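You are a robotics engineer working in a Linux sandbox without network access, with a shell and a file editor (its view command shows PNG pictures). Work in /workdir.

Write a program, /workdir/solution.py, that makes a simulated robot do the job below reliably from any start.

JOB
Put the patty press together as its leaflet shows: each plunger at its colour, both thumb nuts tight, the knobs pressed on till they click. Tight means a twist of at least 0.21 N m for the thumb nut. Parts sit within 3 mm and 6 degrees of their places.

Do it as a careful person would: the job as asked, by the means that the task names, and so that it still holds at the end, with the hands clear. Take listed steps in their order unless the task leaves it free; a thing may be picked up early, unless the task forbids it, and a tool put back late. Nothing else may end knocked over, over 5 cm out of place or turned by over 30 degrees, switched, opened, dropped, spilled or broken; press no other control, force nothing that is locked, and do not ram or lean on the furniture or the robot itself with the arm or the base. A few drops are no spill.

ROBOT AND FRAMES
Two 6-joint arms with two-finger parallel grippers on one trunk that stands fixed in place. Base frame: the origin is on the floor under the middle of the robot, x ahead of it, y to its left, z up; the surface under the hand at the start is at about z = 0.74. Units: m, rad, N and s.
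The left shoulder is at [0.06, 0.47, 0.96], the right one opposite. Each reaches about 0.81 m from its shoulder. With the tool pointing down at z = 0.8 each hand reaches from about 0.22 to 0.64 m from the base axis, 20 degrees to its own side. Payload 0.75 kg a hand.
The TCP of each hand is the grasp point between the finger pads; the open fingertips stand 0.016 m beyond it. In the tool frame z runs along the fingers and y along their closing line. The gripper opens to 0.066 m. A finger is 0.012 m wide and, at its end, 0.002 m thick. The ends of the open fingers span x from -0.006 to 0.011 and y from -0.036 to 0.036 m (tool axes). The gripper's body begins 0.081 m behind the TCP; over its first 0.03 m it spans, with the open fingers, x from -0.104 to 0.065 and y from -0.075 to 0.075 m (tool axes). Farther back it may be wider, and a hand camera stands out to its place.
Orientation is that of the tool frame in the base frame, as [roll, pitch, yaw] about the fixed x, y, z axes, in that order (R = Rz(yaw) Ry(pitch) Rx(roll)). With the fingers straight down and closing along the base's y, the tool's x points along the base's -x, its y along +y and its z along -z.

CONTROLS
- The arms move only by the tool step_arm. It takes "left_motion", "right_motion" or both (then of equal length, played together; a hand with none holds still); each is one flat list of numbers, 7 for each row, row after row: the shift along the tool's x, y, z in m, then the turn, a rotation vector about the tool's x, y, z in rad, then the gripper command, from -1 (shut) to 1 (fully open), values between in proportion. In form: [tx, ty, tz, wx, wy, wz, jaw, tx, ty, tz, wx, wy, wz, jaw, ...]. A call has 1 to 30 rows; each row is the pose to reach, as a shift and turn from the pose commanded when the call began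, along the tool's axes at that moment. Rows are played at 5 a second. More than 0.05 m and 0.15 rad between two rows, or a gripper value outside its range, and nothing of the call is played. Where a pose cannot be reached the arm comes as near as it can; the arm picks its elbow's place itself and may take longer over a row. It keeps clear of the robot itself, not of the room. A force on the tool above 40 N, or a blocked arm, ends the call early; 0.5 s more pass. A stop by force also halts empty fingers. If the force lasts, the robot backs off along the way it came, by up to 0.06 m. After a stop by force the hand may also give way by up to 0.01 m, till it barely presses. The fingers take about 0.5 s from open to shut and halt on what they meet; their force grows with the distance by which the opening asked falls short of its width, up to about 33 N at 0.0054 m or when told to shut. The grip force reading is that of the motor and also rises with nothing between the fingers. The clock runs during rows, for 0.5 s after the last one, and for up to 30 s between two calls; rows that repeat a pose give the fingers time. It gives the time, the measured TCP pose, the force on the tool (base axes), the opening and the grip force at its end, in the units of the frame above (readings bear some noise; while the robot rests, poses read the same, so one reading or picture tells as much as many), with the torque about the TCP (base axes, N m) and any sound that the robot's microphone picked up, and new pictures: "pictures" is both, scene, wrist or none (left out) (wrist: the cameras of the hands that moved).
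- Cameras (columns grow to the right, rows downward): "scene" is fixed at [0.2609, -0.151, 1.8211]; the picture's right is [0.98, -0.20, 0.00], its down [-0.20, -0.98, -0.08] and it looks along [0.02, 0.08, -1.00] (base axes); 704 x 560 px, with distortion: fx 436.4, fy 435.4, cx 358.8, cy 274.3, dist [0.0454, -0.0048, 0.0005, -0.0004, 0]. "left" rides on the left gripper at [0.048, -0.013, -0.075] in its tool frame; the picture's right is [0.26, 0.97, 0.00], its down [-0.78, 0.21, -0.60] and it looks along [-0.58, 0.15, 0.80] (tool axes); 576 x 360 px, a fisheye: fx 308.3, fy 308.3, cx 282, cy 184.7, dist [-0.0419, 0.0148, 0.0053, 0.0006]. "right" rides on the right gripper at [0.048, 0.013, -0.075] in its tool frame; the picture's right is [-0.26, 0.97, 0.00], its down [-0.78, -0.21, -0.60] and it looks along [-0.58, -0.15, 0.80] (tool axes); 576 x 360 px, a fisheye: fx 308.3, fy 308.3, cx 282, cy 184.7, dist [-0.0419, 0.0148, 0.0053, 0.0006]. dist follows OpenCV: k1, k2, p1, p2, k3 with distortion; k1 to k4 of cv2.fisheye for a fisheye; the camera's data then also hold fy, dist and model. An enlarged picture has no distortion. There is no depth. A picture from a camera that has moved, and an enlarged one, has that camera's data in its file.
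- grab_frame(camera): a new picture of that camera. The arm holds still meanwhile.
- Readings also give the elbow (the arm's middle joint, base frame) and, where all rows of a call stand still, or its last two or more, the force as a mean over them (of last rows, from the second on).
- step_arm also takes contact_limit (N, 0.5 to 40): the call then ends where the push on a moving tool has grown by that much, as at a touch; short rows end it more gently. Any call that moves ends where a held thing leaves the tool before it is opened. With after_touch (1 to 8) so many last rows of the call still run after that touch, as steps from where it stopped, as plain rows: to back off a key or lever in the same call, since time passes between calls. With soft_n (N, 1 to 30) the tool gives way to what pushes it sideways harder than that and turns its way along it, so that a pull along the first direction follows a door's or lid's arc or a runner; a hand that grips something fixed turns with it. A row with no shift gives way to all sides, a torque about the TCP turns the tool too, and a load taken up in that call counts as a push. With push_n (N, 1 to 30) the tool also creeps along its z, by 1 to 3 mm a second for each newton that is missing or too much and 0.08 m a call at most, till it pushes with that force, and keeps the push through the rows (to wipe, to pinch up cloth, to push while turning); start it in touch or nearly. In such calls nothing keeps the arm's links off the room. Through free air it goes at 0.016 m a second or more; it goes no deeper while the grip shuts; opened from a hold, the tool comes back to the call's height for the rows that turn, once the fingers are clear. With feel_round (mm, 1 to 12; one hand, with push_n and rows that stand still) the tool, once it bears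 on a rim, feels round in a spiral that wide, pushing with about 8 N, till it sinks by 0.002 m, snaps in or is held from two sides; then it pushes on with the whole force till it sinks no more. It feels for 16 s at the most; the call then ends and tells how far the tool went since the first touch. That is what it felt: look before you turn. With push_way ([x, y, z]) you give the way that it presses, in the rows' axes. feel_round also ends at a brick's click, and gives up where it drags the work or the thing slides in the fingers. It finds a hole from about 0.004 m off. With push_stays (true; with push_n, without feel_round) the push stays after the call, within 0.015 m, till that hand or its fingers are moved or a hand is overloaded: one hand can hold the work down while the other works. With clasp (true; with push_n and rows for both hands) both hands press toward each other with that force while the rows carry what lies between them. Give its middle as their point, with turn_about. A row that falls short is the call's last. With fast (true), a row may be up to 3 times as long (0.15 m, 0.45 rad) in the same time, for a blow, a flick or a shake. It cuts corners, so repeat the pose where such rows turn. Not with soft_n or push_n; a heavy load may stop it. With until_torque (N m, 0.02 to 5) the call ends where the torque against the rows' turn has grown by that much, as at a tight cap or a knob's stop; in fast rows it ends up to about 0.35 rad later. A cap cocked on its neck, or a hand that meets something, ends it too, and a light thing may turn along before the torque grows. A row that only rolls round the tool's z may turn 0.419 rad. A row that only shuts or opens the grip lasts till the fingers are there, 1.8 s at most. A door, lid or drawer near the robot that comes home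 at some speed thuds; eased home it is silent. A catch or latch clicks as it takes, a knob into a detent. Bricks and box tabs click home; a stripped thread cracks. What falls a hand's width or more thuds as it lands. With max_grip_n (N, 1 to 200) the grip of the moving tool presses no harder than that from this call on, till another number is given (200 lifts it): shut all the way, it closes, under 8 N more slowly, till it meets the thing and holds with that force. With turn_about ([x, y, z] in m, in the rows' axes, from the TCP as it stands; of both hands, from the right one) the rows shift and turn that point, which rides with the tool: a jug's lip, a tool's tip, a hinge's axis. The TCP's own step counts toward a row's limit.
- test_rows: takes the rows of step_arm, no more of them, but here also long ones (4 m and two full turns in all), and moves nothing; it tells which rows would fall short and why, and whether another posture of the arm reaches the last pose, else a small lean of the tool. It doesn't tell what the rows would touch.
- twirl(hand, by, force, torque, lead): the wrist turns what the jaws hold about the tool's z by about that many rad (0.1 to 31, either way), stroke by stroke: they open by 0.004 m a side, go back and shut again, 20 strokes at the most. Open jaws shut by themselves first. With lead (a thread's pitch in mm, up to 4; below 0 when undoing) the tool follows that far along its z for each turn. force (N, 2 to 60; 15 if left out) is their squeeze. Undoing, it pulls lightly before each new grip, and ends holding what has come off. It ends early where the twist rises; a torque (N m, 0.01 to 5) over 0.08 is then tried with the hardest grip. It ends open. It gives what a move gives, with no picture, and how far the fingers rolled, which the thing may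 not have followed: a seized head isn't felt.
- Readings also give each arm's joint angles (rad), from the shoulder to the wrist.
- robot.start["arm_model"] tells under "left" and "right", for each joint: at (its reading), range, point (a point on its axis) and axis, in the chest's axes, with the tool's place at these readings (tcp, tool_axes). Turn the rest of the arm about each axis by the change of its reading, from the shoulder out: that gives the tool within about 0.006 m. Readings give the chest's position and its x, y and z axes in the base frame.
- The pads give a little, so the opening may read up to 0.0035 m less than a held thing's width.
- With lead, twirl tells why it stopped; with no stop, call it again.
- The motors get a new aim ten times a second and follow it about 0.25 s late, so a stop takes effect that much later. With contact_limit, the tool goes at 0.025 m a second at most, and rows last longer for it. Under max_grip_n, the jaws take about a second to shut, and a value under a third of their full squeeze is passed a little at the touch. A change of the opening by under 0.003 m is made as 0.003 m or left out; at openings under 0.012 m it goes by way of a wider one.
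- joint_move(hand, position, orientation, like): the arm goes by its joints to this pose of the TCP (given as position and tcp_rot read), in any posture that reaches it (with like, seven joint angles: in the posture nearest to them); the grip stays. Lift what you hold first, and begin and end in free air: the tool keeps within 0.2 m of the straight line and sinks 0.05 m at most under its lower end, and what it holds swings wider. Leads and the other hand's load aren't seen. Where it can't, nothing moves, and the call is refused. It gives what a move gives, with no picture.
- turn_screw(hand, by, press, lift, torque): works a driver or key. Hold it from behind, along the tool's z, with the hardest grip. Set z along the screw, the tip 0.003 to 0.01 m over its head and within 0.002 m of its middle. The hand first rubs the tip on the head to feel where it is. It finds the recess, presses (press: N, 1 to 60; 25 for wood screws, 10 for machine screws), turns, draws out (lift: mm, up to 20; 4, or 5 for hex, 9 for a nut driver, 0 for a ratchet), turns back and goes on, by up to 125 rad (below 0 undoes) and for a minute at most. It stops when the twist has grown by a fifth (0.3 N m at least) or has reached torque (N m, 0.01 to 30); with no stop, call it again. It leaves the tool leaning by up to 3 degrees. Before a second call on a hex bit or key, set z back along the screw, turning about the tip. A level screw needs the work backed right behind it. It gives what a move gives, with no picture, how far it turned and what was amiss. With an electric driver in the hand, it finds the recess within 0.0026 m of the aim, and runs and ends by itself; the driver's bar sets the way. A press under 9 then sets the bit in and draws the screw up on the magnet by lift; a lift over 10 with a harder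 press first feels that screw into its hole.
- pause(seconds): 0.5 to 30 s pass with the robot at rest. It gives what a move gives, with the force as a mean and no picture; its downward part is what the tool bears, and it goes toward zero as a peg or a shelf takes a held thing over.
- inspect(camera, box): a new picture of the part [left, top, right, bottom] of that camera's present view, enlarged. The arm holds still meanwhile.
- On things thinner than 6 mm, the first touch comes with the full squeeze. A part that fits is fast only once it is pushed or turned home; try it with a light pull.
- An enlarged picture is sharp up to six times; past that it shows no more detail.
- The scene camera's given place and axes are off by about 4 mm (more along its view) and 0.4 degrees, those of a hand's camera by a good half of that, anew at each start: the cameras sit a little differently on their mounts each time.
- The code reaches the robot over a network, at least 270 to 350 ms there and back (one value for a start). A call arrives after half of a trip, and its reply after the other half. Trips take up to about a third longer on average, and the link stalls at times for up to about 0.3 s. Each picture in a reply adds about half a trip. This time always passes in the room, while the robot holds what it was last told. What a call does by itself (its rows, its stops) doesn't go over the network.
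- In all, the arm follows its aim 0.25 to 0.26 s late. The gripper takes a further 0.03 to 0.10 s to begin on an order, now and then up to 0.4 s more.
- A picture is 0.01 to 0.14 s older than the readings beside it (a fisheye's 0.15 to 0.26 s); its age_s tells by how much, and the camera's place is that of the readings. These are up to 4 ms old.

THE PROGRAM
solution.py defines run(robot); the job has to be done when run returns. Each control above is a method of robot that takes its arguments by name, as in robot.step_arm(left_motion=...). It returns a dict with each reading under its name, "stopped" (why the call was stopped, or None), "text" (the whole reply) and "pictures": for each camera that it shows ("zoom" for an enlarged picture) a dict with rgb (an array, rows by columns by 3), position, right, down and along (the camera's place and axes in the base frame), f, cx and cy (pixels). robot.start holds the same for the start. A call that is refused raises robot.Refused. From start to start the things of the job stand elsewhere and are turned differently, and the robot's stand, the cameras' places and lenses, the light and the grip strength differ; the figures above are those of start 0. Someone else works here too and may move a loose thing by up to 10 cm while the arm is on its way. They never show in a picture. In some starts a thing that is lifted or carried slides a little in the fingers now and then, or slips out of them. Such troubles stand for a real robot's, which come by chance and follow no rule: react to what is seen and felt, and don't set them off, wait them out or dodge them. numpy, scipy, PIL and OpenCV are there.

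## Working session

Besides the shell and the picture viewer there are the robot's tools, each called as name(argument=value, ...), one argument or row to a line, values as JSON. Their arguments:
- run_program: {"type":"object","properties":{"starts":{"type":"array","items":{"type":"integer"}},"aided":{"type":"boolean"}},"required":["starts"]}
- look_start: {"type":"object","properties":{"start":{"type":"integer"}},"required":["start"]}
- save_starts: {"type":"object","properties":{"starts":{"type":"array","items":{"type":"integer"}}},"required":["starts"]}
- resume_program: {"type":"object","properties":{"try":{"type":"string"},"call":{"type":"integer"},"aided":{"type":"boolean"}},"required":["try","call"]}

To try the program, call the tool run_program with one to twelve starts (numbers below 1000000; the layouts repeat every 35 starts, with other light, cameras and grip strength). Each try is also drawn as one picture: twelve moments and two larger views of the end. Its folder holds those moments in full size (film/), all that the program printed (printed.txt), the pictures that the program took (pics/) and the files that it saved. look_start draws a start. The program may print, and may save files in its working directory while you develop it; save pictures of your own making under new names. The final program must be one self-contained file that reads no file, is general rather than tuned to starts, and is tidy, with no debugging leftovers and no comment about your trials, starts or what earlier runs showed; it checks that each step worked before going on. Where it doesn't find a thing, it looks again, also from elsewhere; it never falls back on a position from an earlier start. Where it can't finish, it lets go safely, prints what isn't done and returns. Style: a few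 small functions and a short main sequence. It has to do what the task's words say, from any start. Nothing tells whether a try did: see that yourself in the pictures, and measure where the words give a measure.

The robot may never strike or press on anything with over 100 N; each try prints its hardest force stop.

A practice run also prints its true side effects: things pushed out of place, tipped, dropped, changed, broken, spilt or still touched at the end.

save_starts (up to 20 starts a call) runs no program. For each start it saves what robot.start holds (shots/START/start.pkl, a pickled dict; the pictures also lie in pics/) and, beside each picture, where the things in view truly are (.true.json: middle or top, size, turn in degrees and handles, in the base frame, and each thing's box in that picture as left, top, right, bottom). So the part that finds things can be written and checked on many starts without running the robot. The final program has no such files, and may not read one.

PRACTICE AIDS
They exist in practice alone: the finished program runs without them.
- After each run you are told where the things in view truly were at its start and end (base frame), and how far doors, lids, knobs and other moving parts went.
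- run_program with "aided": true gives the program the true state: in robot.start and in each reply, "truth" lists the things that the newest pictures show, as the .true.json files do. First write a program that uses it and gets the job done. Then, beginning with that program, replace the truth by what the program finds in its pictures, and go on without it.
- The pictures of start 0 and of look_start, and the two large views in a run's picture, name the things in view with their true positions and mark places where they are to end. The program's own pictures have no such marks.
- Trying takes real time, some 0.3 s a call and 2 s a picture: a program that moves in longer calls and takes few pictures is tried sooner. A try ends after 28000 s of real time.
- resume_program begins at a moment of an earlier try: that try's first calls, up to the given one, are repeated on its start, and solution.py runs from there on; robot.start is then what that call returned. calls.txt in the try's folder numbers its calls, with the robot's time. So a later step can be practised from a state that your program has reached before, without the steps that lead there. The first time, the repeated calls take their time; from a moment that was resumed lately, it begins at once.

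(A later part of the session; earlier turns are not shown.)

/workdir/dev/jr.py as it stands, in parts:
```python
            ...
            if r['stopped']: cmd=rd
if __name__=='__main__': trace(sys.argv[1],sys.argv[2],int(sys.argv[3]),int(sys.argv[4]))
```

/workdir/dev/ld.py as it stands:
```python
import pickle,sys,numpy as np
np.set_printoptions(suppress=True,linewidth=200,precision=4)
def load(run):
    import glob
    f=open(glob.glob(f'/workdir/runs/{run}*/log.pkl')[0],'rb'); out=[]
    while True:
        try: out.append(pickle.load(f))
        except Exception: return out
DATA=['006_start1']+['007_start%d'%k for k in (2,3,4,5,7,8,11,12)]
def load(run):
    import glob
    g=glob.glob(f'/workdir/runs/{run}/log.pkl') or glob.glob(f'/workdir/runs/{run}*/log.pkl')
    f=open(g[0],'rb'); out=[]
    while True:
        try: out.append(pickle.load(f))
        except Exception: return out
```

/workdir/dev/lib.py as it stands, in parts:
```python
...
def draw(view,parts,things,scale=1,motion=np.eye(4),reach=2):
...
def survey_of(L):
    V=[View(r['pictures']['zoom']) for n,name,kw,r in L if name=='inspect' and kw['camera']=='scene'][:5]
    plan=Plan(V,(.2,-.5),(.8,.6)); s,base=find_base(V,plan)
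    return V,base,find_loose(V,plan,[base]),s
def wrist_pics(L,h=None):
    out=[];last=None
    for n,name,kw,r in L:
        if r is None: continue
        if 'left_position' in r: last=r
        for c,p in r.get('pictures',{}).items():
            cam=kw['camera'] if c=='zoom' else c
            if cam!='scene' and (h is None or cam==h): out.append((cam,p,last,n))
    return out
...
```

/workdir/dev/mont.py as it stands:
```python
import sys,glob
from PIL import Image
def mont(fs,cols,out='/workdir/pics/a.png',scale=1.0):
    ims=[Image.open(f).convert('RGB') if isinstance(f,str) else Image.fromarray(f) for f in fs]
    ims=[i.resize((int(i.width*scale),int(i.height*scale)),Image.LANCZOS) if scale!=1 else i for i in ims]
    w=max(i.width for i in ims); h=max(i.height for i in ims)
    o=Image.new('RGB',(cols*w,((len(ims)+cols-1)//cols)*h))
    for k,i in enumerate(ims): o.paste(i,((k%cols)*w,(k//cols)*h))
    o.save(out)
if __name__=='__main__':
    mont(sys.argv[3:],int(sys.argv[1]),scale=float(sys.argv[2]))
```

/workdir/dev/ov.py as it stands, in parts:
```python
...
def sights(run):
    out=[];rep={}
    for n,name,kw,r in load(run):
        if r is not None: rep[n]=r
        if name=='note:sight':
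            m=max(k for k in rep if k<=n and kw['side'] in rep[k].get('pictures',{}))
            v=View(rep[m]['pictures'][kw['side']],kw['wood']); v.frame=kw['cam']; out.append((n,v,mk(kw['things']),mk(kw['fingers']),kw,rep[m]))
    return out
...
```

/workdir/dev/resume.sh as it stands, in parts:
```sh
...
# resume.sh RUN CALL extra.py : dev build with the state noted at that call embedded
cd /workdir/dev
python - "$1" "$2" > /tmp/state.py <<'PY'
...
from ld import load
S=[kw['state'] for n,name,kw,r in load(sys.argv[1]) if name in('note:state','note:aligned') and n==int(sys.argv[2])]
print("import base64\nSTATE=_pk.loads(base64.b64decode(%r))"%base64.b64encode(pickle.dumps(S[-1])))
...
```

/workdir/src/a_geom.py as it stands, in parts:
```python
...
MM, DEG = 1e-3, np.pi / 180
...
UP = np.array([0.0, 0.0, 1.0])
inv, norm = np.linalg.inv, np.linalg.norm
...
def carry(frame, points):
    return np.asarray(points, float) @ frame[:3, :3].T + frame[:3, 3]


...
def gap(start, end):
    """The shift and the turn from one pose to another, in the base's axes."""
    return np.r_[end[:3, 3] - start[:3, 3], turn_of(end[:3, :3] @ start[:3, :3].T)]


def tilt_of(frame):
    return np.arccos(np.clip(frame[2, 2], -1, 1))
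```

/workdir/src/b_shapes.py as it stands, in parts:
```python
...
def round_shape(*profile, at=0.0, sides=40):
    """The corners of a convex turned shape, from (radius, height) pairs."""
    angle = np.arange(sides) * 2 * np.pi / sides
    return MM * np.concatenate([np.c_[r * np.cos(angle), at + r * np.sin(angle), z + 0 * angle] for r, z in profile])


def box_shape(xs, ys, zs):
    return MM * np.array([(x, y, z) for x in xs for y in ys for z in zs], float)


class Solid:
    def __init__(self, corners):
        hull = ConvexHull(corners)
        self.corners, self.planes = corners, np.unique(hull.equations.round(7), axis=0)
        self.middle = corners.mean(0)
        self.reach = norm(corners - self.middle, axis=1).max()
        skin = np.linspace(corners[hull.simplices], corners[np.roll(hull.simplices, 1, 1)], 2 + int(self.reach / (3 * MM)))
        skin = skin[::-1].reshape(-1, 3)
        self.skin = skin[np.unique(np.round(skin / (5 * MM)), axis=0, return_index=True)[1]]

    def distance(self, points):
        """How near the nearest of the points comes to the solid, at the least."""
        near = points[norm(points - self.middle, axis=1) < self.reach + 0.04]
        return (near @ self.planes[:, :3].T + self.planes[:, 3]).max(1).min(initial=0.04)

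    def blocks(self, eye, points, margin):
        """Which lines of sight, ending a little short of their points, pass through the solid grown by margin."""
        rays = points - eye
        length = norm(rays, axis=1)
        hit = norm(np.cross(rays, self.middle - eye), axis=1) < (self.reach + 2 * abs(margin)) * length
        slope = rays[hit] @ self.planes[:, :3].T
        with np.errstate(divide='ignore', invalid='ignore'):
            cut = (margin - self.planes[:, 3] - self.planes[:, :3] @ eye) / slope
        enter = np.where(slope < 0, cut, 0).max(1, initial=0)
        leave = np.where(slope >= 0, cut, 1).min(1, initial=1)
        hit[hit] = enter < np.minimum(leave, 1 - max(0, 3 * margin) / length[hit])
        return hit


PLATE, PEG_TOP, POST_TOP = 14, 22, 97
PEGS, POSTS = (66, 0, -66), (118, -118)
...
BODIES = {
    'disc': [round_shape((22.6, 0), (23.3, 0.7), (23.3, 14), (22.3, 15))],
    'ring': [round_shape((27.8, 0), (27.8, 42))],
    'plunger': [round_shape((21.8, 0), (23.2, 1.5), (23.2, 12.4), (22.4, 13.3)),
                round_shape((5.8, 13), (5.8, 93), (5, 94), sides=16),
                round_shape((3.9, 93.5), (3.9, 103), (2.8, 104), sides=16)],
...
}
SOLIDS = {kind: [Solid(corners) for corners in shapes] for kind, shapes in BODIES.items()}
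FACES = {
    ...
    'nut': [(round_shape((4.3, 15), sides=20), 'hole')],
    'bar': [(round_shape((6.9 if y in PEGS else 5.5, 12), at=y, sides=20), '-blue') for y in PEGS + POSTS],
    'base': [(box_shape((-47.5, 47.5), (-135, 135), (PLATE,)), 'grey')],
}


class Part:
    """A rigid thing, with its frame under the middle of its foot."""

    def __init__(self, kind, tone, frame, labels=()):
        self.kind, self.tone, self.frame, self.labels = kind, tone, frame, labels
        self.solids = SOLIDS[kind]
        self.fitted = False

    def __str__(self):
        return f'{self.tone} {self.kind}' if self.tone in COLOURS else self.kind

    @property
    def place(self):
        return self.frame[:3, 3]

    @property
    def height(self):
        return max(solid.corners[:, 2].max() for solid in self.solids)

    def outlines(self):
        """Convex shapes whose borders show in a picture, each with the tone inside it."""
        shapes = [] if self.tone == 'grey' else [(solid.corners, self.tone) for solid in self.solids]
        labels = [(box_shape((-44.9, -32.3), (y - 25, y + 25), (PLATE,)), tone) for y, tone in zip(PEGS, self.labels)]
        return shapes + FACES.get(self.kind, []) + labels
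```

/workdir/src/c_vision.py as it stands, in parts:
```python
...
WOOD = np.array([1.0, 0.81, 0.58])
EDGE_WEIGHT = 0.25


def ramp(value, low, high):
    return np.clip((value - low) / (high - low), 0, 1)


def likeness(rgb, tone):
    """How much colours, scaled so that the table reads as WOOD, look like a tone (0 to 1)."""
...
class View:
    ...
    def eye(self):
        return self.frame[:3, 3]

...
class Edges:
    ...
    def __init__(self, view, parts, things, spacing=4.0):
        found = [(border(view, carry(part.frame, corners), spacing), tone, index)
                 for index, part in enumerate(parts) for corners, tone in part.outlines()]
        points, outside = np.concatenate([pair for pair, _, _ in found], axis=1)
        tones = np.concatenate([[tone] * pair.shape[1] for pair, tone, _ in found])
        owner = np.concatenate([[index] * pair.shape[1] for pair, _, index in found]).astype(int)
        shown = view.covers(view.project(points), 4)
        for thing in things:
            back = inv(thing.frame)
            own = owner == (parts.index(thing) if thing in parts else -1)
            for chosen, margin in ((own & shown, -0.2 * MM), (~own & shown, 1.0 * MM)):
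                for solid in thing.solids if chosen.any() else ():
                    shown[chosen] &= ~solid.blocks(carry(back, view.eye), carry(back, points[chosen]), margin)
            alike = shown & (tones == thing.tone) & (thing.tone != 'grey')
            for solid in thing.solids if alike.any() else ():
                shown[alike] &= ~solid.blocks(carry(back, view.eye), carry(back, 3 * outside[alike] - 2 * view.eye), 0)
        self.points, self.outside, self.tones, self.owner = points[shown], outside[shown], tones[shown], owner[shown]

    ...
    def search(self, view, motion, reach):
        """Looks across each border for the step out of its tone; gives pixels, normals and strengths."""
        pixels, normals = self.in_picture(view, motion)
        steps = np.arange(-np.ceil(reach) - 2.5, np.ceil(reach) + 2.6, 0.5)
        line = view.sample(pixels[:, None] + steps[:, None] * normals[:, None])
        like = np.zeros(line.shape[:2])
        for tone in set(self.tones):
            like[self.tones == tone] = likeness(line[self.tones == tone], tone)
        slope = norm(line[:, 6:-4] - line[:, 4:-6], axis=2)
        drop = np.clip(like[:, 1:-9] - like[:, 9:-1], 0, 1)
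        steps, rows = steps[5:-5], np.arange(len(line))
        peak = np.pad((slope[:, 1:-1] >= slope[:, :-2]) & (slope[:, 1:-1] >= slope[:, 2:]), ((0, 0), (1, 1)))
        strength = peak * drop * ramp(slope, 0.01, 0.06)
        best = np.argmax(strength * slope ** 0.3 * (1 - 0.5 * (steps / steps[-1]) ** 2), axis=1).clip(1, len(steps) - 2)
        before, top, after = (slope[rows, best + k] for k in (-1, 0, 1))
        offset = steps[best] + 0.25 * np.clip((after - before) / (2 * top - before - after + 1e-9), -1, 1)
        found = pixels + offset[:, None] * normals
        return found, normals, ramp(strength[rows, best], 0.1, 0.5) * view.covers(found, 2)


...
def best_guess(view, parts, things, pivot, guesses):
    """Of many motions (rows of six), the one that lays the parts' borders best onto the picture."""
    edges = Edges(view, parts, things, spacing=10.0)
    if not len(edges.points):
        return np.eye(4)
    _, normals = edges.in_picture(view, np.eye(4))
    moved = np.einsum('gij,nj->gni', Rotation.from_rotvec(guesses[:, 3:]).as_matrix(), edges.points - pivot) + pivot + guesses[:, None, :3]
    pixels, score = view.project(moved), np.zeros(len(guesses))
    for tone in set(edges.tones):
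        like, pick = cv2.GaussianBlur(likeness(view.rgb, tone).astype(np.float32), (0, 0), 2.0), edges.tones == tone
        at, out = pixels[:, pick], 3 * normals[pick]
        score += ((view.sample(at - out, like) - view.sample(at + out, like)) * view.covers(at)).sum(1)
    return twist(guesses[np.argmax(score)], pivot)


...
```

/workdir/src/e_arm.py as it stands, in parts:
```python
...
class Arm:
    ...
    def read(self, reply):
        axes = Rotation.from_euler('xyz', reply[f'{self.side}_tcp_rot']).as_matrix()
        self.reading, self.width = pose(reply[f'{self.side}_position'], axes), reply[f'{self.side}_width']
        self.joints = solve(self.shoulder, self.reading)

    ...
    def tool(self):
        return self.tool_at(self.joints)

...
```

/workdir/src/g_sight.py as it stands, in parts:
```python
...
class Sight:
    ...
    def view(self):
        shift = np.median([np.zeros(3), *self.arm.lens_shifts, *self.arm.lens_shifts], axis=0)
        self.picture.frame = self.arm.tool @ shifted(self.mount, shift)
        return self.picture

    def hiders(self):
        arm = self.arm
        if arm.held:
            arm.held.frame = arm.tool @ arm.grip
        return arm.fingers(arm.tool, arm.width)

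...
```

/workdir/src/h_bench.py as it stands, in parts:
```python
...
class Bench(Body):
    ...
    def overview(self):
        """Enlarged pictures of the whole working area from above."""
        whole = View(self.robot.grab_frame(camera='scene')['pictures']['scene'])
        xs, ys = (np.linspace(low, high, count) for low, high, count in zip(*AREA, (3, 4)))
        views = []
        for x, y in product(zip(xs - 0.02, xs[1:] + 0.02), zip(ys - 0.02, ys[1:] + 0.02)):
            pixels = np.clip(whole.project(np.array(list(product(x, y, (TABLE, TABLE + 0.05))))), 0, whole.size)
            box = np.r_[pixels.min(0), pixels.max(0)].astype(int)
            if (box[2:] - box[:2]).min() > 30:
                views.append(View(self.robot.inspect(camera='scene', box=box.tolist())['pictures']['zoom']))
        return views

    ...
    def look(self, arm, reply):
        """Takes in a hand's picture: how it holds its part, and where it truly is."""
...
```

View /workdir/pics/a.png

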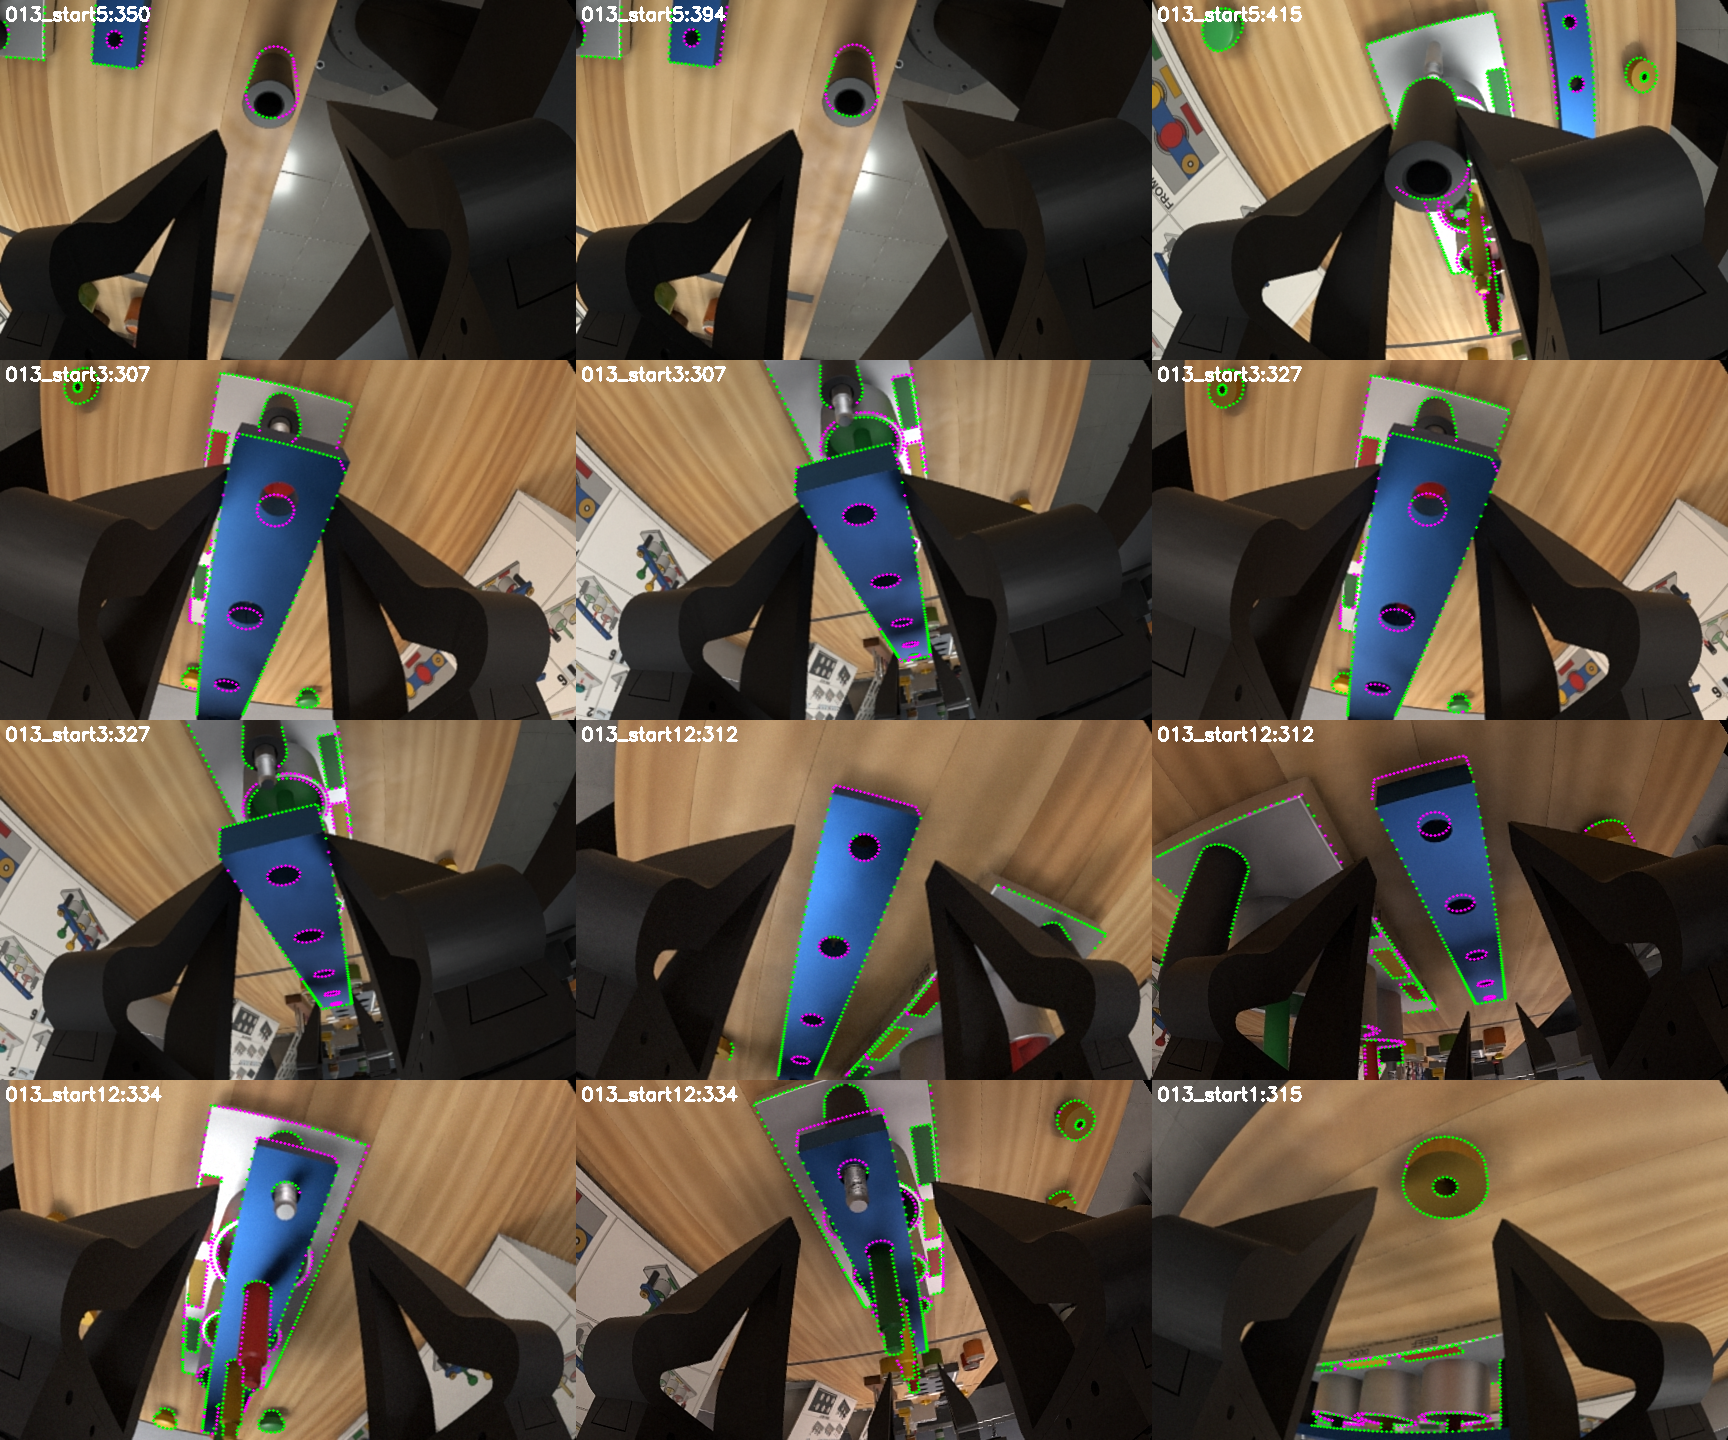

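```bash
cd /workdir/dev; cat > replay.py <<'E'
# replay.py RUN... : replays the looks of recorded runs with the present vision code; held part vs truth
import sys,os; os.chdir('/workdir/dev')
exec(open('lib.py').read())
import pickle
NAMES={'disc':'disc','ring':'ring','plunger':'plunger','spacer':'spacer','bar':'bar','nut':'nut','knob':'knob'}
def mk(ts):
    out=[]
    for k,t,f,l,fit in ts: p=Part(k,t,f.copy(),l); p.fitted=fit; out.append(p)
    return out
def compact(run):
    f=f'/tmp/rp_{run}.pkl'
    if not os.path.exists(f):
        L=[]
        for n,name,kw,r in load(run):
            if name in('inspect','grab_frame','note:state','note:aligned'): continue
            L.append((n,name,kw,r))
        pickle.dump(L,open(f,'wb'))
    return pickle.load(open(f,'rb'))
def tkind(t):
    n=t['name']
    return 'knob' if 'knob' in n else next((k for k in NAMES if k in n),'base' if 'base' in n else None)
def replay(run,keep=None):
    L=compact(run)
    class R: start=L[0][3]
    b=Bench(R); arms={a.side:a for a in b.arms}; out=[]; closed={}; pic={}; tb=None; prev=None
    for n,name,kw,r in L:
        if r is not None:
            for t in r.get('truth',[]):
                if tkind(t)=='base': tb=np.array(t['centre'])
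            if 'left_position' in r:
                for a in b.arms:
                    a.read(r)
                    m=kw.get(a.side+'_motion')
                    if m and m[-1]==-1 and a.side not in closed: closed[a.side]=a.tool
                    if m and m[-1]>-1: closed.pop(a.side,None); a.held=None
            for c in r.get('pictures',{}): pic[c]=r
        if name=='note:sight':
            a=arms[kw['side']]; ts=mk(kw['things']); b.base,b.parts=ts[0],ts[1:]
            if kw['held'] is not None:
                if a.held is None: a.grip=inv(closed[a.side])@prev[kw['held']][2]; first=True
                else: first=False
                a.held=ts[kw['held']]
            g0=a.grip
            try: s=b.look(a,pic[a.side])
            except Missed as e: out.append(dict(n=n,kind=a.held.kind,missed=1)); continue
            if a.held is None and not closed: prev=kw['things']
            rec=dict(n=n,side=a.side,found=s.found and {str(k):v for k,v in s.found.items()},kind=a.held.kind if a.held else None)
            if a.held:
                f=a.tool@a.grip; c=carry(f,a.held.height/2*UP)
                T=[t for t in pic[a.side].get('truth',[]) if tkind(t)==a.held.kind]
                if T and tb is not None:
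                    off=np.r_[(ts[0].place-tb)[:2],0]
                    t=min(T,key=lambda t:norm(c-off-t['centre'])); rec.update(err=(c-off-t['centre'])*1e3,tilt=(tilt_of(f)/DEG,t['tilt']),q=QUAL[-1] if QUAL else 0,first=first,dg=gap(a.tool@g0,f)*([1e3]*3+[1/DEG]*3))
            if keep is not None: keep.append((n,s.view.frame.copy(),s,ts+s.hiders(),ts))
            out.append(rec)
    return out
QUAL=[]
def log(*a):
    if a[0]=='grip': QUAL.append(a[2])
if __name__=='__main__':
    from multiprocessing import Pool
    runs=sys.argv[1:] or [f'013_start{i}' for i in (0,1,2,3,5,12)]
    with Pool(2) as p: O=p.map(replay,runs)
    pickle.dump(dict(zip(runs,O)),open('/tmp/replay.pkl','wb'))
    for kind in NAMES:
        rs=[r for o in O for r in o if r['kind']==kind]; ok=[r for r in rs if 'err' in r and norm(r['err'])<15]
        if not ok: continue
        e=np.array([r['err'] for r in ok]); d=np.array([r['dg'] for r in ok if not r['first']]); tl=np.array([r['tilt'] for r in ok]); q=np.array([r['q'] for r in ok])
        print(f"{kind:8s} n {len(ok)}/{len(rs)} missed {sum('missed' in r for r in rs)} mean {e.mean(0).round(2)} sd {e.std(0).round(2)} max {abs(e).max(0).round(1)} tilt err {np.std(tl[:,0]-tl[:,1]):.2f} max {abs(tl[:,0]-tl[:,1]).max():.1f} repeat {d.std(0).round(2)} q {np.percentile(q,[0,10,50]).round(2)}")
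    print('not located',sum(r.get('found',1) is None for o in O for r in o),'of',sum(len(o) for o in O))
    for kind in list(NAMES)+['base']:
        v=[s for o in O for r in o if r.get('found') for k,s in r['found'].items() if k.endswith(kind)]
        print(kind,np.percentile(v,[2,10,50]).round(2),end='; ')
    print()
E
export OMP_NUM_THREADS=1; time python replay.py
```

```text
spacer   n 2/20 missed 0 mean [-0.61 -1.06 -4.47] sd [0.43 0.3  0.16] max [1.  1.4 4.6] tilt err 2.40 max 2.6 repeat [0. 0. 0. 0. 0. 0.] q [0.68 0.68 0.69]
not located 0 of 452
disc [0.59 0.83 0.96]; ring [0.02 0.21 0.57]; plunger [0.24 0.71 0.96]; spacer [0.37 0.75 0.98]; bar [0.17 0.33 0.46]; nut [0.5  0.73 0.99]; knob [0.55 0.89 0.99]; base [0.24 0.47 0.79]; 
real	0m24.109s
user	0m39.870s
sys	0m1.207s
```

```bash
cd /workdir/dev; python - <<'E'
import pickle
L=pickle.load(open('/tmp/rp_013_start1.pkl','rb'))
for n,name,kw,r in L:
    if r and n in(0,9,20,27,28,90,241): print(n,name,[(t['name'],t['centre']) for t in r.get('truth',[])])
O=pickle.load(open('/tmp/replay.pkl','rb'))
print([ (r['n'],r['kind'],r.get('err')) for r in O['013_start1'] if r['kind']][:8])
E
```

```text
0 start [('ejector disc', [0.51, 0.19, 0.747]), ('mould ring', [0.293, -0.1, 0.761]), ('red plunger', [0.471, -0.226, 0.792]), ('ejector disc', [0.698, 0.318, 0.747]), ('mould ring', [0.406, 0.196, 0.761]), ('yellow plunger', [0.38, -0.197, 0.792]), ('ejector disc', [0.51, 0.311, 0.747]), ('mould ring', [0.605, 0.171, 0.761]), ('green plunger', [0.609, -0.202, 0.792]), ('bridge bar', [0.378, 0.006, 0.746]), ('spacer tube', [0.574, -0.086, 0.767]), ('spacer tube', [0.623, 0.036, 0.767]), ('red plunger knob', [0.375, -0.301, 0.753]), ('yellow plunger knob', [0.486, -0.32, 0.753]), ('green plunger knob', [0.663, -0.338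, 0.753]), ('thumb nut', [0.308, 0.122, 0.747])]
20 step_arm [('ejector disc', [0.51, 0.19, 0.747]), ('mould ring', [0.293, -0.1, 0.761]), ('red plunger', [0.471, -0.226, 0.792]), ('ejector disc', [0.698, 0.318, 0.747]), ('mould ring', [0.406, 0.196, 0.761]), ('yellow plunger', [0.38, -0.197, 0.792]), ('ejector disc', [0.51, 0.311, 0.747]), ('mould ring', [0.605, 0.171, 0.761]), ('green plunger', [0.609, -0.202, 0.792]), ('bridge bar', [0.378, 0.006, 0.746]), ('spacer tube', [0.574, -0.086, 0.767]), ('spacer tube', [0.623, 0.036, 0.767]), ('red plunger knob', [0.375, -0.301, 0.753]), ('yellow plunger knob', [0.486, -0.32, 0.753]), ('green plunger knob', [0.663, -0.338, 0.753]), ('thumb nut', [0.308, 0.122, 0.747])]
27 step_arm [('ejector disc', [0.51, 0.19, 0.747]), ('mould ring', [0.293, -0.1, 0.761]), ('red plunger', [0.471, -0.226, 0.792]), ('ejector disc', [0.472, -0.092, 0.791]), ('mould ring', [0.406, 0.196, 0.761]), ('yellow plunger', [0.38, -0.197, 0.792]), ('ejector disc', [0.51, 0.311, 0.747]), ('mould ring', [0.605, 0.171, 0.761]), ('green plunger', [0.609, -0.202, 0.792]), ('bridge bar', [0.378, 0.006, 0.746]), ('spacer tube', [0.574, -0.086, 0.767]), ('spacer tube', [0.623, 0.036, 0.767]), ('red plunger knob', [0.375, -0.301, 0.753]), ('yellow plunger knob', [0.486, -0.32, 0.753]), ('green plunger knob', [0.663, -0.338, 0.753]), ('thumb nut', [0.308, 0.122, 0.747])]
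28 step_arm [('ejector disc', [0.51, 0.19, 0.747]), ('mould ring', [0.293, -0.1, 0.761]), ('red plunger', [0.471, -0.226, 0.792]), ('ejector disc', [0.471, -0.093, 0.779]), ('mould ring', [0.406, 0.196, 0.761]), ('yellow plunger', [0.38, -0.197, 0.792]), ('ejector disc', [0.51, 0.311, 0.747]), ('mould ring', [0.605, 0.171, 0.761]), ('green plunger', [0.609, -0.202, 0.792]), ('bridge bar', [0.378, 0.006, 0.746]), ('spacer tube', [0.574, -0.086, 0.767]), ('spacer tube', [0.623, 0.036, 0.767]), ('red plunger knob', [0.375, -0.301, 0.753]), ('yellow plunger knob', [0.486, -0.32, 0.753]), ('green plunger knob', [0.663, -0.338, 0.753]), ('thumb nut', [0.308, 0.122, 0.747])]
90 step_arm [('ejector disc', [0.47, 0.041, 0.761]), ('mould ring', [0.293, -0.1, 0.761]), ('red plunger', [0.471, -0.226, 0.792]), ('ejector disc', [0.47, -0.091, 0.761]), ('mould ring', [0.406, 0.196, 0.761]), ('yellow plunger', [0.38, -0.197, 0.792]), ('ejector disc', [0.47, -0.025, 0.761]), ('mould ring', [0.47, -0.026, 0.813]), ('green plunger', [0.609, -0.202, 0.792]), ('bridge bar', [0.378, 0.006, 0.746]), ('spacer tube', [0.574, -0.086, 0.767]), ('spacer tube', [0.623, 0.036, 0.767]), ('red plunger knob', [0.375, -0.301, 0.753]), ('yellow plunger knob', [0.486, -0.32, 0.753]), ('green plunger knob', [0.663, -0.338, 0.753]), ('thumb nut', [0.308, 0.122, 0.747])]
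241 step_arm [('ejector disc', [0.47, 0.042, 0.761]), ('mould ring', [0.471, -0.09, 0.775]), ('red plunger', [0.47, 0.043, 0.821]), ('ejector disc', [0.47, -0.09, 0.761]), ('mould ring', [0.47, 0.042, 0.775]), ('yellow plunger', [0.472, -0.023, 0.821]), ('ejector disc', [0.471, -0.024, 0.761]), ('mould ring', [0.471, -0.024, 0.775]), ('green plunger', [0.472, -0.09, 0.821]), ('bridge bar', [0.378, 0.006, 0.746]), ('spacer tube', [0.574, -0.086, 0.767]), ('spacer tube', [0.471, 0.092, 0.875]), ('red plunger knob', [0.375, -0.301, 0.753]), ('yellow plunger knob', [0.486, -0.32, 0.753]), ('green plunger knob', [0.663, -0.338, 0.753]), ('thumb nut', [0.308, 0.122, 0.747])]
[(27, 'disc', None), (28, 'disc', None), (45, 'disc', None), (46, 'disc', None), (50, 'disc', None), (51, 'disc', None), (68, 'disc', None), (69, 'disc', None)]
```

```bash
cd /workdir/dev; python - <<'E'
s=open('replay.py').read()
s=s.replace("""            for t in r.get('truth',[]):
                if tkind(t)=='base': tb=np.array(t['centre'])
""","")
s=s.replace("tb=None; prev=None","tb=true_base(L); prev=None")
s=s.replace("def replay(","""def true_base(L):
    P=[[t['centre'] for t in r['truth'] if tkind(t)=='disc' and t['centre'][2]==.761] for n,name,kw,r in L if r and r.get('truth')]
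    P=[np.mean(p,0) for p in P if len(p)==3]
    return np.mean(P,0) if P else None
def replay(""")
open('replay.py','w').write(s)
E
export OMP_NUM_THREADS=1; time python replay.py
```

```text
disc     n 60/60 missed 0 mean [ 0.39  0.01 -0.01] sd [0.67 0.66 0.85] max [1.7 1.8 2.7] tilt err 0.47 max 1.3 repeat [0.21 0.23 0.22 0.21 0.21 0.  ] q [0.66 0.76 0.84]
ring     n 48/49 missed 1 mean [ 0.73 -0.17  0.18] sd [0.88 0.83 2.42] max [3.3 2.5 9.1] tilt err 1.11 max 3.5 repeat [0.76 0.7  0.75 1.07 1.24 0.01] q [0.25 0.28 0.37]
plunger  n 42/42 missed 0 mean [-0.26  0.32  0.26] sd [0.91 0.63 0.77] max [2.1 1.7 2.1] tilt err 0.57 max 1.7 repeat [0.29 0.27 0.23 0.2  0.15 0.  ] q [0.75 0.82 0.85]
spacer   n 20/20 missed 0 mean [ 0.6   0.5  -0.41] sd [0.8  1.94 2.21] max [2.5 5.1 5.1] tilt err 1.05 max 2.6 repeat [0.64 0.96 1.   0.55 0.4  0.  ] q [0.56 0.71 0.83]
bar      n 28/28 missed 0 mean [ 0.   -1.49  0.81] sd [0.74 2.22 0.75] max [1.6 4.8 2.2] tilt err 0.45 max 0.8 repeat [0.22 0.22 1.39 0.7  0.25 0.09] q [0.55 0.57 0.61]
nut      n 4/6 missed 0 mean [ 1.35  0.2  -0.67] sd [0.84 0.75 0.63] max [2.2 1.3 1.6] tilt err 0.22 max 0.4 repeat [0.07 0.06 0.1  0.27 0.2  0.  ] q [0.77 0.78 0.84]
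not located 0 of 452
disc [0.59 0.83 0.96]; ring [0.02 0.21 0.57]; plunger [0.24 0.71 0.96]; spacer [0.37 0.75 0.98]; bar [0.17 0.33 0.46]; nut [0.5  0.73 0.99]; knob [0.55 0.89 0.99]; base [0.24 0.47 0.79]; 
real	0m22.776s
user	0m38.296s
sys	0m0.569s
```

```bash
cd /workdir; cp -r src /tmp/src_v1; python - <<'E'
import re
s=open('src/a_geom.py').read()
s=s.replace('''class Solid:
    def __init__(self, corners):
        hull = ConvexHull(corners)
        self.corners, self.planes = corners, np.unique(hull.equations.round(7), axis=0)
''','''class Solid:
    """A convex shape, which may have a bore along its z."""

    def __init__(self, corners, bore=0.0):
        hull = ConvexHull(corners)
        self.corners, self.planes, self.bore = corners, np.unique(hull.equations.round(7), axis=0), bore
''')
s=s.replace('''        hit[hit] = enter < np.minimum(leave, 1 - max(0, 3 * margin) / length[hit])
''','''        leave = np.minimum(leave, 1 - max(0, 3 * margin) / length[hit])
        widest = np.maximum(*(norm(eye[:2] + share.clip(0, 1)[:, None] * rays[hit, :2], axis=1) for share in (enter, leave)))
        hit[hit] = (enter < leave) & (widest >= self.bore - margin)
''')
open('src/a_geom.py','w').write(s)
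s=open('src/b_shapes.py').read()
s=s.replace('''SOLIDS = {kind: [Solid(corners) for corners in shapes] for kind, shapes in BODIES.items()}''','''SOLIDS = {kind: [Solid(corners, 24.1 * MM * (kind == 'ring')) for corners in shapes] for kind, shapes in BODIES.items()}''')
s=s.replace('''    'bar': [(round_shape((6.9 if y in PEGS else 5.5, 12), at=y, sides=20), '-blue') for y in PEGS + POSTS],
    'base': [(box_shape((-47.5, 47.5), (-135, 135), (PLATE,)), 'grey')],
}
''','''    'base': [(box_shape((-47.5, 47.5), (-135, 135), (PLATE,)), 'grey')],
}
# From near by, shiny parts show no steady colour, but these borders show as steps of any kind.
SHINY = {
    'ring': BODIES['ring'] + [round_shape((27.8, 42)), round_shape((24.1, 42)), round_shape((24.1, 0))],
    'spacer': BODIES['spacer'] + [round_shape((6, 55), sides=20)],
    'bar': BODIES['bar'] + [box_shape((-16, 16), (-135, 135), (12,))]
    + [round_shape((6.9 if y in PEGS else 5.5, 12), at=y, sides=20) for y in PEGS + POSTS],
}
''')
s=s.replace('''    def outlines(self):
        """Convex shapes whose borders show in a picture, each with the tone inside it."""
''','''    def outlines(self, eye):
        """Convex shapes whose borders show in a picture, each with the tone inside it."""
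        if self.kind in SHINY and norm(eye - self.place) < NEAR:
            return [(corners, 'any') for corners in SHINY[self.kind]]
''').replace("class Part:","NEAR = 0.3\n\n\nclass Part:")
open('src/b_shapes.py','w').write(s)
s=open('src/c_vision.py').read()
s=s.replace("part.outlines()]","part.outlines(view.eye)]")
s=s.replace('''        for tone in set(self.tones):
            like[self.tones == tone] = likeness(line[self.tones == tone], tone)
        slope = norm(line[:, 6:-4] - line[:, 4:-6], axis=2)
        drop = np.clip(like[:, 1:-9] - like[:, 9:-1], 0, 1)
''','''        for tone in set(self.tones) - {'any'}:
            like[self.tones == tone] = likeness(line[self.tones == tone], tone)
        slope = norm(line[:, 6:-4] - line[:, 4:-6], axis=2)
        drop = np.where(self.tones[:, None] == 'any', ramp(slope, ANY0, ANY1), np.clip(like[:, 1:-9] - like[:, 9:-1], 0, 1))
''').replace("EDGE_WEIGHT = 0.25","EDGE_WEIGHT = 0.25\nANY0, ANY1 = 0.02, 0.1")
s=s.replace("    for tone in set(edges.tones):\n        like, pick","    for tone in set(edges.tones) - {'any'}:\n        like, pick")
open('src/c_vision.py','w').write(s)
E
cd dev; export OMP_NUM_THREADS=1; time python replay.py
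```

```text
Traceback (most recent call last):
  File "/workdir/dev/replay.py", line 3, in <module>
    exec(open('lib.py').read())
    ~~~~^^^^^^^^^^^^^^^^^^^^^^^
  File "<string>", line 3, in <module>
  File "/workdir/src/b_shapes.py", line 66, in <module>
    SOLIDS = {kind: [Solid(corners, 24.1 * MM * (kind == 'ring')) for corners in shapes] for kind, shapes in BODIES.items()}
                     ~~~~~^^^^^^^^^^^^^^^^^^^^^^^^^^^^^^^^^^^^^^^
TypeError: Solid.__init__() takes 2 positional arguments but 3 were given

real	0m0.531s
user	0m0.367s
sys	0m0.064s
```

```bash
cd /workdir; python - <<'E'
s=open('src/b_shapes.py').read()
s=s.replace('''class Solid:
    def __init__(self, corners):
        hull = ConvexHull(corners)
        self.corners, self.planes = corners, np.unique(hull.equations.round(7), axis=0)
''','''class Solid:
    """A convex shape, which may have a bore along its z."""

    def __init__(self, corners, bore=0.0):
        hull = ConvexHull(corners)
        self.corners, self.planes, self.bore = corners, np.unique(hull.equations.round(7), axis=0), bore
''')
s=s.replace('''        hit[hit] = enter < np.minimum(leave, 1 - max(0, 3 * margin) / length[hit])
''','''        leave = np.minimum(leave, 1 - max(0, 3 * margin) / length[hit])
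        widest = np.maximum(*(norm(eye[:2] + share.clip(0, 1)[:, None] * rays[hit, :2], axis=1) for share in (enter, leave)))
        hit[hit] = (enter < leave) & (widest >= self.bore - margin)
''')
open('src/b_shapes.py','w').write(s)
E
cd dev; export OMP_NUM_THREADS=1; time python replay.py
```

```text
disc     n 60/60 missed 0 mean [ 0.41  0.1  -0.02] sd [0.66 0.63 0.87] max [1.7 1.7 2.7] tilt err 0.48 max 1.3 repeat [0.21 0.24 0.22 0.21 0.2  0.  ] q [0.66 0.76 0.84]
ring     n 49/49 missed 0 mean [ 0.79 -0.14 -0.46] sd [1.09 0.89 2.32] max [3.4 2.7 8.9] tilt err 0.74 max 3.1 repeat [0.39 0.55 0.74 0.75 0.77 0.  ] q [0.48 0.62 0.7 ]
plunger  n 42/42 missed 0 mean [-0.73 -0.04  0.17] sd [1.08 0.91 0.62] max [2.7 2.3 1.4] tilt err 0.56 max 1.6 repeat [0.29 0.27 0.23 0.2  0.14 0.  ] q [0.75 0.81 0.86]
spacer   n 20/20 missed 0 mean [0.18 0.3  0.72] sd [1.04 1.56 1.87] max [2.3 3.8 3.5] tilt err 2.11 max 6.5 repeat [0.21 0.24 0.94 0.28 0.22 0.  ] q [0.53 0.72 0.83]
bar      n 28/28 missed 0 mean [-0.01 -0.2   0.99] sd [0.74 0.69 0.62] max [1.6 1.6 1.8] tilt err 0.44 max 0.8 repeat [0.25 0.18 1.34 0.65 0.22 0.1 ] q [0.76 0.82 0.95]
nut      n 4/6 missed 0 mean [ 1.02 -0.01 -0.36] sd [0.64 0.69 0.48] max [1.7 1.  0.8] tilt err 0.14 max 0.3 repeat [0.04 0.09 0.13 0.31 0.18 0.  ] q [0.77 0.78 0.84]
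not located 0 of 452
disc [0.   0.61 0.95]; ring [0.12 0.58 0.81]; plunger [0.15 0.57 0.96]; spacer [0.31 0.81 0.95]; bar [0.62 0.89 1.  ]; nut [0.46 0.63 0.99]; knob [0.55 0.88 0.97]; base [0.24 0.49 0.79]; 
real	0m23.024s
user	0m38.234s
sys	0m0.796s
```

```bash
cd /workdir; python - <<'E'
s=open('src/b_shapes.py').read()
s=s.replace("hit[hit] = (enter < leave) & (widest >= self.bore - margin)","hit[hit] = (enter < leave) & (widest >= (self.bore - margin) * (margin < 0))")
open('src/b_shapes.py','w').write(s)
E
cd dev; cat >> replay.py <<'E'
    for run,o in zip(runs,O):
        for r in o:
            if 'err' in r and (norm(r['err'])>3.2 or abs(r['tilt'][0]-r['tilt'][1])>2): print(run,r['n'],r['kind'],r['err'].round(1),np.round(r['tilt'],1),round(r['q'],2),r['first'],r['dg'].round(1))
E
export OMP_NUM_THREADS=1; time python replay.py
```

```text
disc     n 60/60 missed 0 mean [ 0.41  0.1  -0.02] sd [0.66 0.63 0.87] max [1.7 1.7 2.7] tilt err 0.48 max 1.3 repeat [0.21 0.24 0.22 0.21 0.2  0.  ] q [0.66 0.76 0.84]
ring     n 49/49 missed 0 mean [ 0.79 -0.1  -0.47] sd [1.08 0.88 2.32] max [3.4 2.7 8.9] tilt err 0.75 max 3.1 repeat [0.39 0.56 0.74 0.75 0.77 0.  ] q [0.48 0.62 0.7 ]
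plunger  n 42/42 missed 0 mean [-0.73 -0.03  0.17] sd [1.08 0.9  0.61] max [2.7 2.3 1.4] tilt err 0.57 max 1.6 repeat [0.28 0.26 0.23 0.19 0.13 0.  ] q [0.77 0.82 0.86]
spacer   n 20/20 missed 0 mean [0.16 0.33 0.78] sd [1.03 1.58 1.81] max [2.2 3.8 3.5] tilt err 2.13 max 6.4 repeat [0.21 0.23 0.79 0.33 0.23 0.  ] q [0.52 0.72 0.83]
bar      n 28/28 missed 0 mean [ 0.02 -0.2   1.  ] sd [0.72 0.68 0.62] max [1.5 1.6 1.9] tilt err 0.42 max 0.8 repeat [0.25 0.18 1.34 0.65 0.22 0.1 ] q [0.77 0.81 0.95]
nut      n 4/6 missed 0 mean [ 1.03 -0.03 -0.38] sd [0.65 0.67 0.48] max [1.8 0.9 0.9] tilt err 0.15 max 0.4 repeat [0.05 0.07 0.13 0.29 0.21 0.  ] q [0.76 0.77 0.84]
not located 0 of 452
disc [0.58 0.84 0.96]; ring [0.1  0.58 0.8 ]; plunger [0.22 0.68 0.96]; spacer [0.31 0.81 0.95]; bar [0.62 0.89 1.  ]; nut [0.47 0.63 0.99]; knob [0.55 0.89 0.98]; base [0.24 0.5  0.79]; 
013_start0 101 ring [ 0.9 -0.1 -3.1] [0.4 0. ] 0.71 True [ 1.4 -0.5  0.9  0.2  0.   0. ]
013_start0 109 ring [ 1.1 -2.7  1.8] [1.8 1. ] 0.75 False [ 0.4  0.  -0.2  0.   0.1  0. ]
013_start0 119 ring [ 1.5 -2.2  3.3] [1.9 2. ] 0.75 False [ 0.7 -0.4 -0.2 -0.9 -1.7  0. ]
013_start0 124 ring [ 0.6 -1.2  8.9] [1.1 0. ] 0.69 False [-0.   0.3 -0.   0.1 -0.1  0. ]
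013_start0 136 ring [ 0.5 -1.5  4.8] [1.8 1. ] 0.69 False [ 0.4 -0.3 -0.  -0.2 -0.1 -0. ]
013_start0 146 ring [ 1.7 -1.4  5.7] [4.9 5. ] 0.59 False [ 1.4 -1.2  0.2 -3.1 -2.7 -0. ]
013_start0 147 ring [-2.6  0.4 -2.1] [0.7 0. ] 0.66 False [-0.1 -0.   1.2 -0.9 -1.2  0. ]
013_start0 167 ring [-0.9  1.5 -3.2] [4.4 4. ] 0.71 False [-0.3  0.4  0.1  0.3  0.2 -0. ]
013_start1 240 spacer [ 0.3 -0.2  0.5] [7.4 1. ] 0.9 True [ 0.6  3.5  1.1  8.  -0.   0.1]
013_start1 241 spacer [0.4 0.5 0.9] [7.1 1. ] 0.82 False [-0.   0.2  0.3  0.6  0.3  0. ]
013_start3 139 ring [ 0.3 -2.  -4.5] [3.1 0. ] 0.48 True [ 2.1 -1.   0.5 -1.7 -2.3  0. ]
013_start3 235 spacer [ 0.3  2.5 -2.4] [1.1 1. ] 0.82 False [ 0.3  0.3 -0.1  0.   0.1 -0. ]
013_start3 274 spacer [0.7 0.2 3.1] [0.8 0. ] 0.79 False [-0.1 -0.4  0.6 -0.   0.1  0. ]
013_start3 373 nut [ 165.2 -234.9  116.5] [0.3 0. ] 0.66 True [-0.3 -0.1 -0.1  0.3 -0.6  0. ]
013_start3 374 nut [ 167.6 -232.9  104.6] [0.8 0. ] 0.64 False [ 0.3  0.2 -0.2  0.1 -0.3 -0. ]
013_start5 129 ring [ 3.4  0.3 -2.6] [0.1 1. ] 0.54 True [-0.2 -3.3  3.5 -1.7 -0.3  0. ]
013_start5 130 ring [ 2.8  0.2 -2.4] [2.1 0. ] 0.63 False [-0.9  0.7  0.6 -0.9  0.9 -0. ]
013_start5 185 ring [ 1.2 -1.   3.2] [0.5 1. ] 0.71 False [ 0.3 -0.  -0.1 -0.1  0.1 -0. ]
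013_start5 415 spacer [-0.7 -2.3 -2. ] [5.8 1. ] 0.52 True [ 1.4  3.6  1.6  4.6 -3.   0. ]
013_start5 416 spacer [-2.1 -3.8  0.6] [3.4 3. ] 0.54 False [ 0.  -0.4  2.6  0.6 -0.6 -0. ]
013_start12 263 spacer [0.1 0.3 3.5] [0.9 1. ] 0.74 True [-0.6 -0.3  3.6  0.8 -0.3  0. ]
013_start12 264 spacer [ 2.2 -1.9  2.3] [0.1 1. ] 0.74 False [-0.5 -0.  -0.   0.1  0.1 -0. ]
real	0m22.211s
user	0m37.368s
sys	0m0.519s
```

```bash
cd /workdir/dev; cat > rpv.py <<'E'
# rpv.py cols scale run:call ... overlays after replay with the present code
exec(open('replay.py').read().split("if __name__")[0])
cols,scale=int(sys.argv[1]),float(sys.argv[2]); ims={}
want=[a.split(':') for a in sys.argv[3:]]
for run in set(w[0] for w in want):
    class K:
        def append(s,x):
            n,fr,sg,al,ts=x
            if [run,str(n)] in want:
                im=draw(sg.view,ts,al,scale); cv2.putText(im,f'{run}:{n}',(5,20),0,.6,(255,255,255),2); ims.setdefault((run,str(n)),[]).append(im)
    replay(run,K())
mont([i for w in want for i in ims[tuple(w)]],cols)
E
export OMP_NUM_THREADS=1; python rpv.py 2 1.5 013_start1:240 013_start5:415 013_start3:139 013_start5:129 013_start12:263 013_start3:235
```

```text
(no output)
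```

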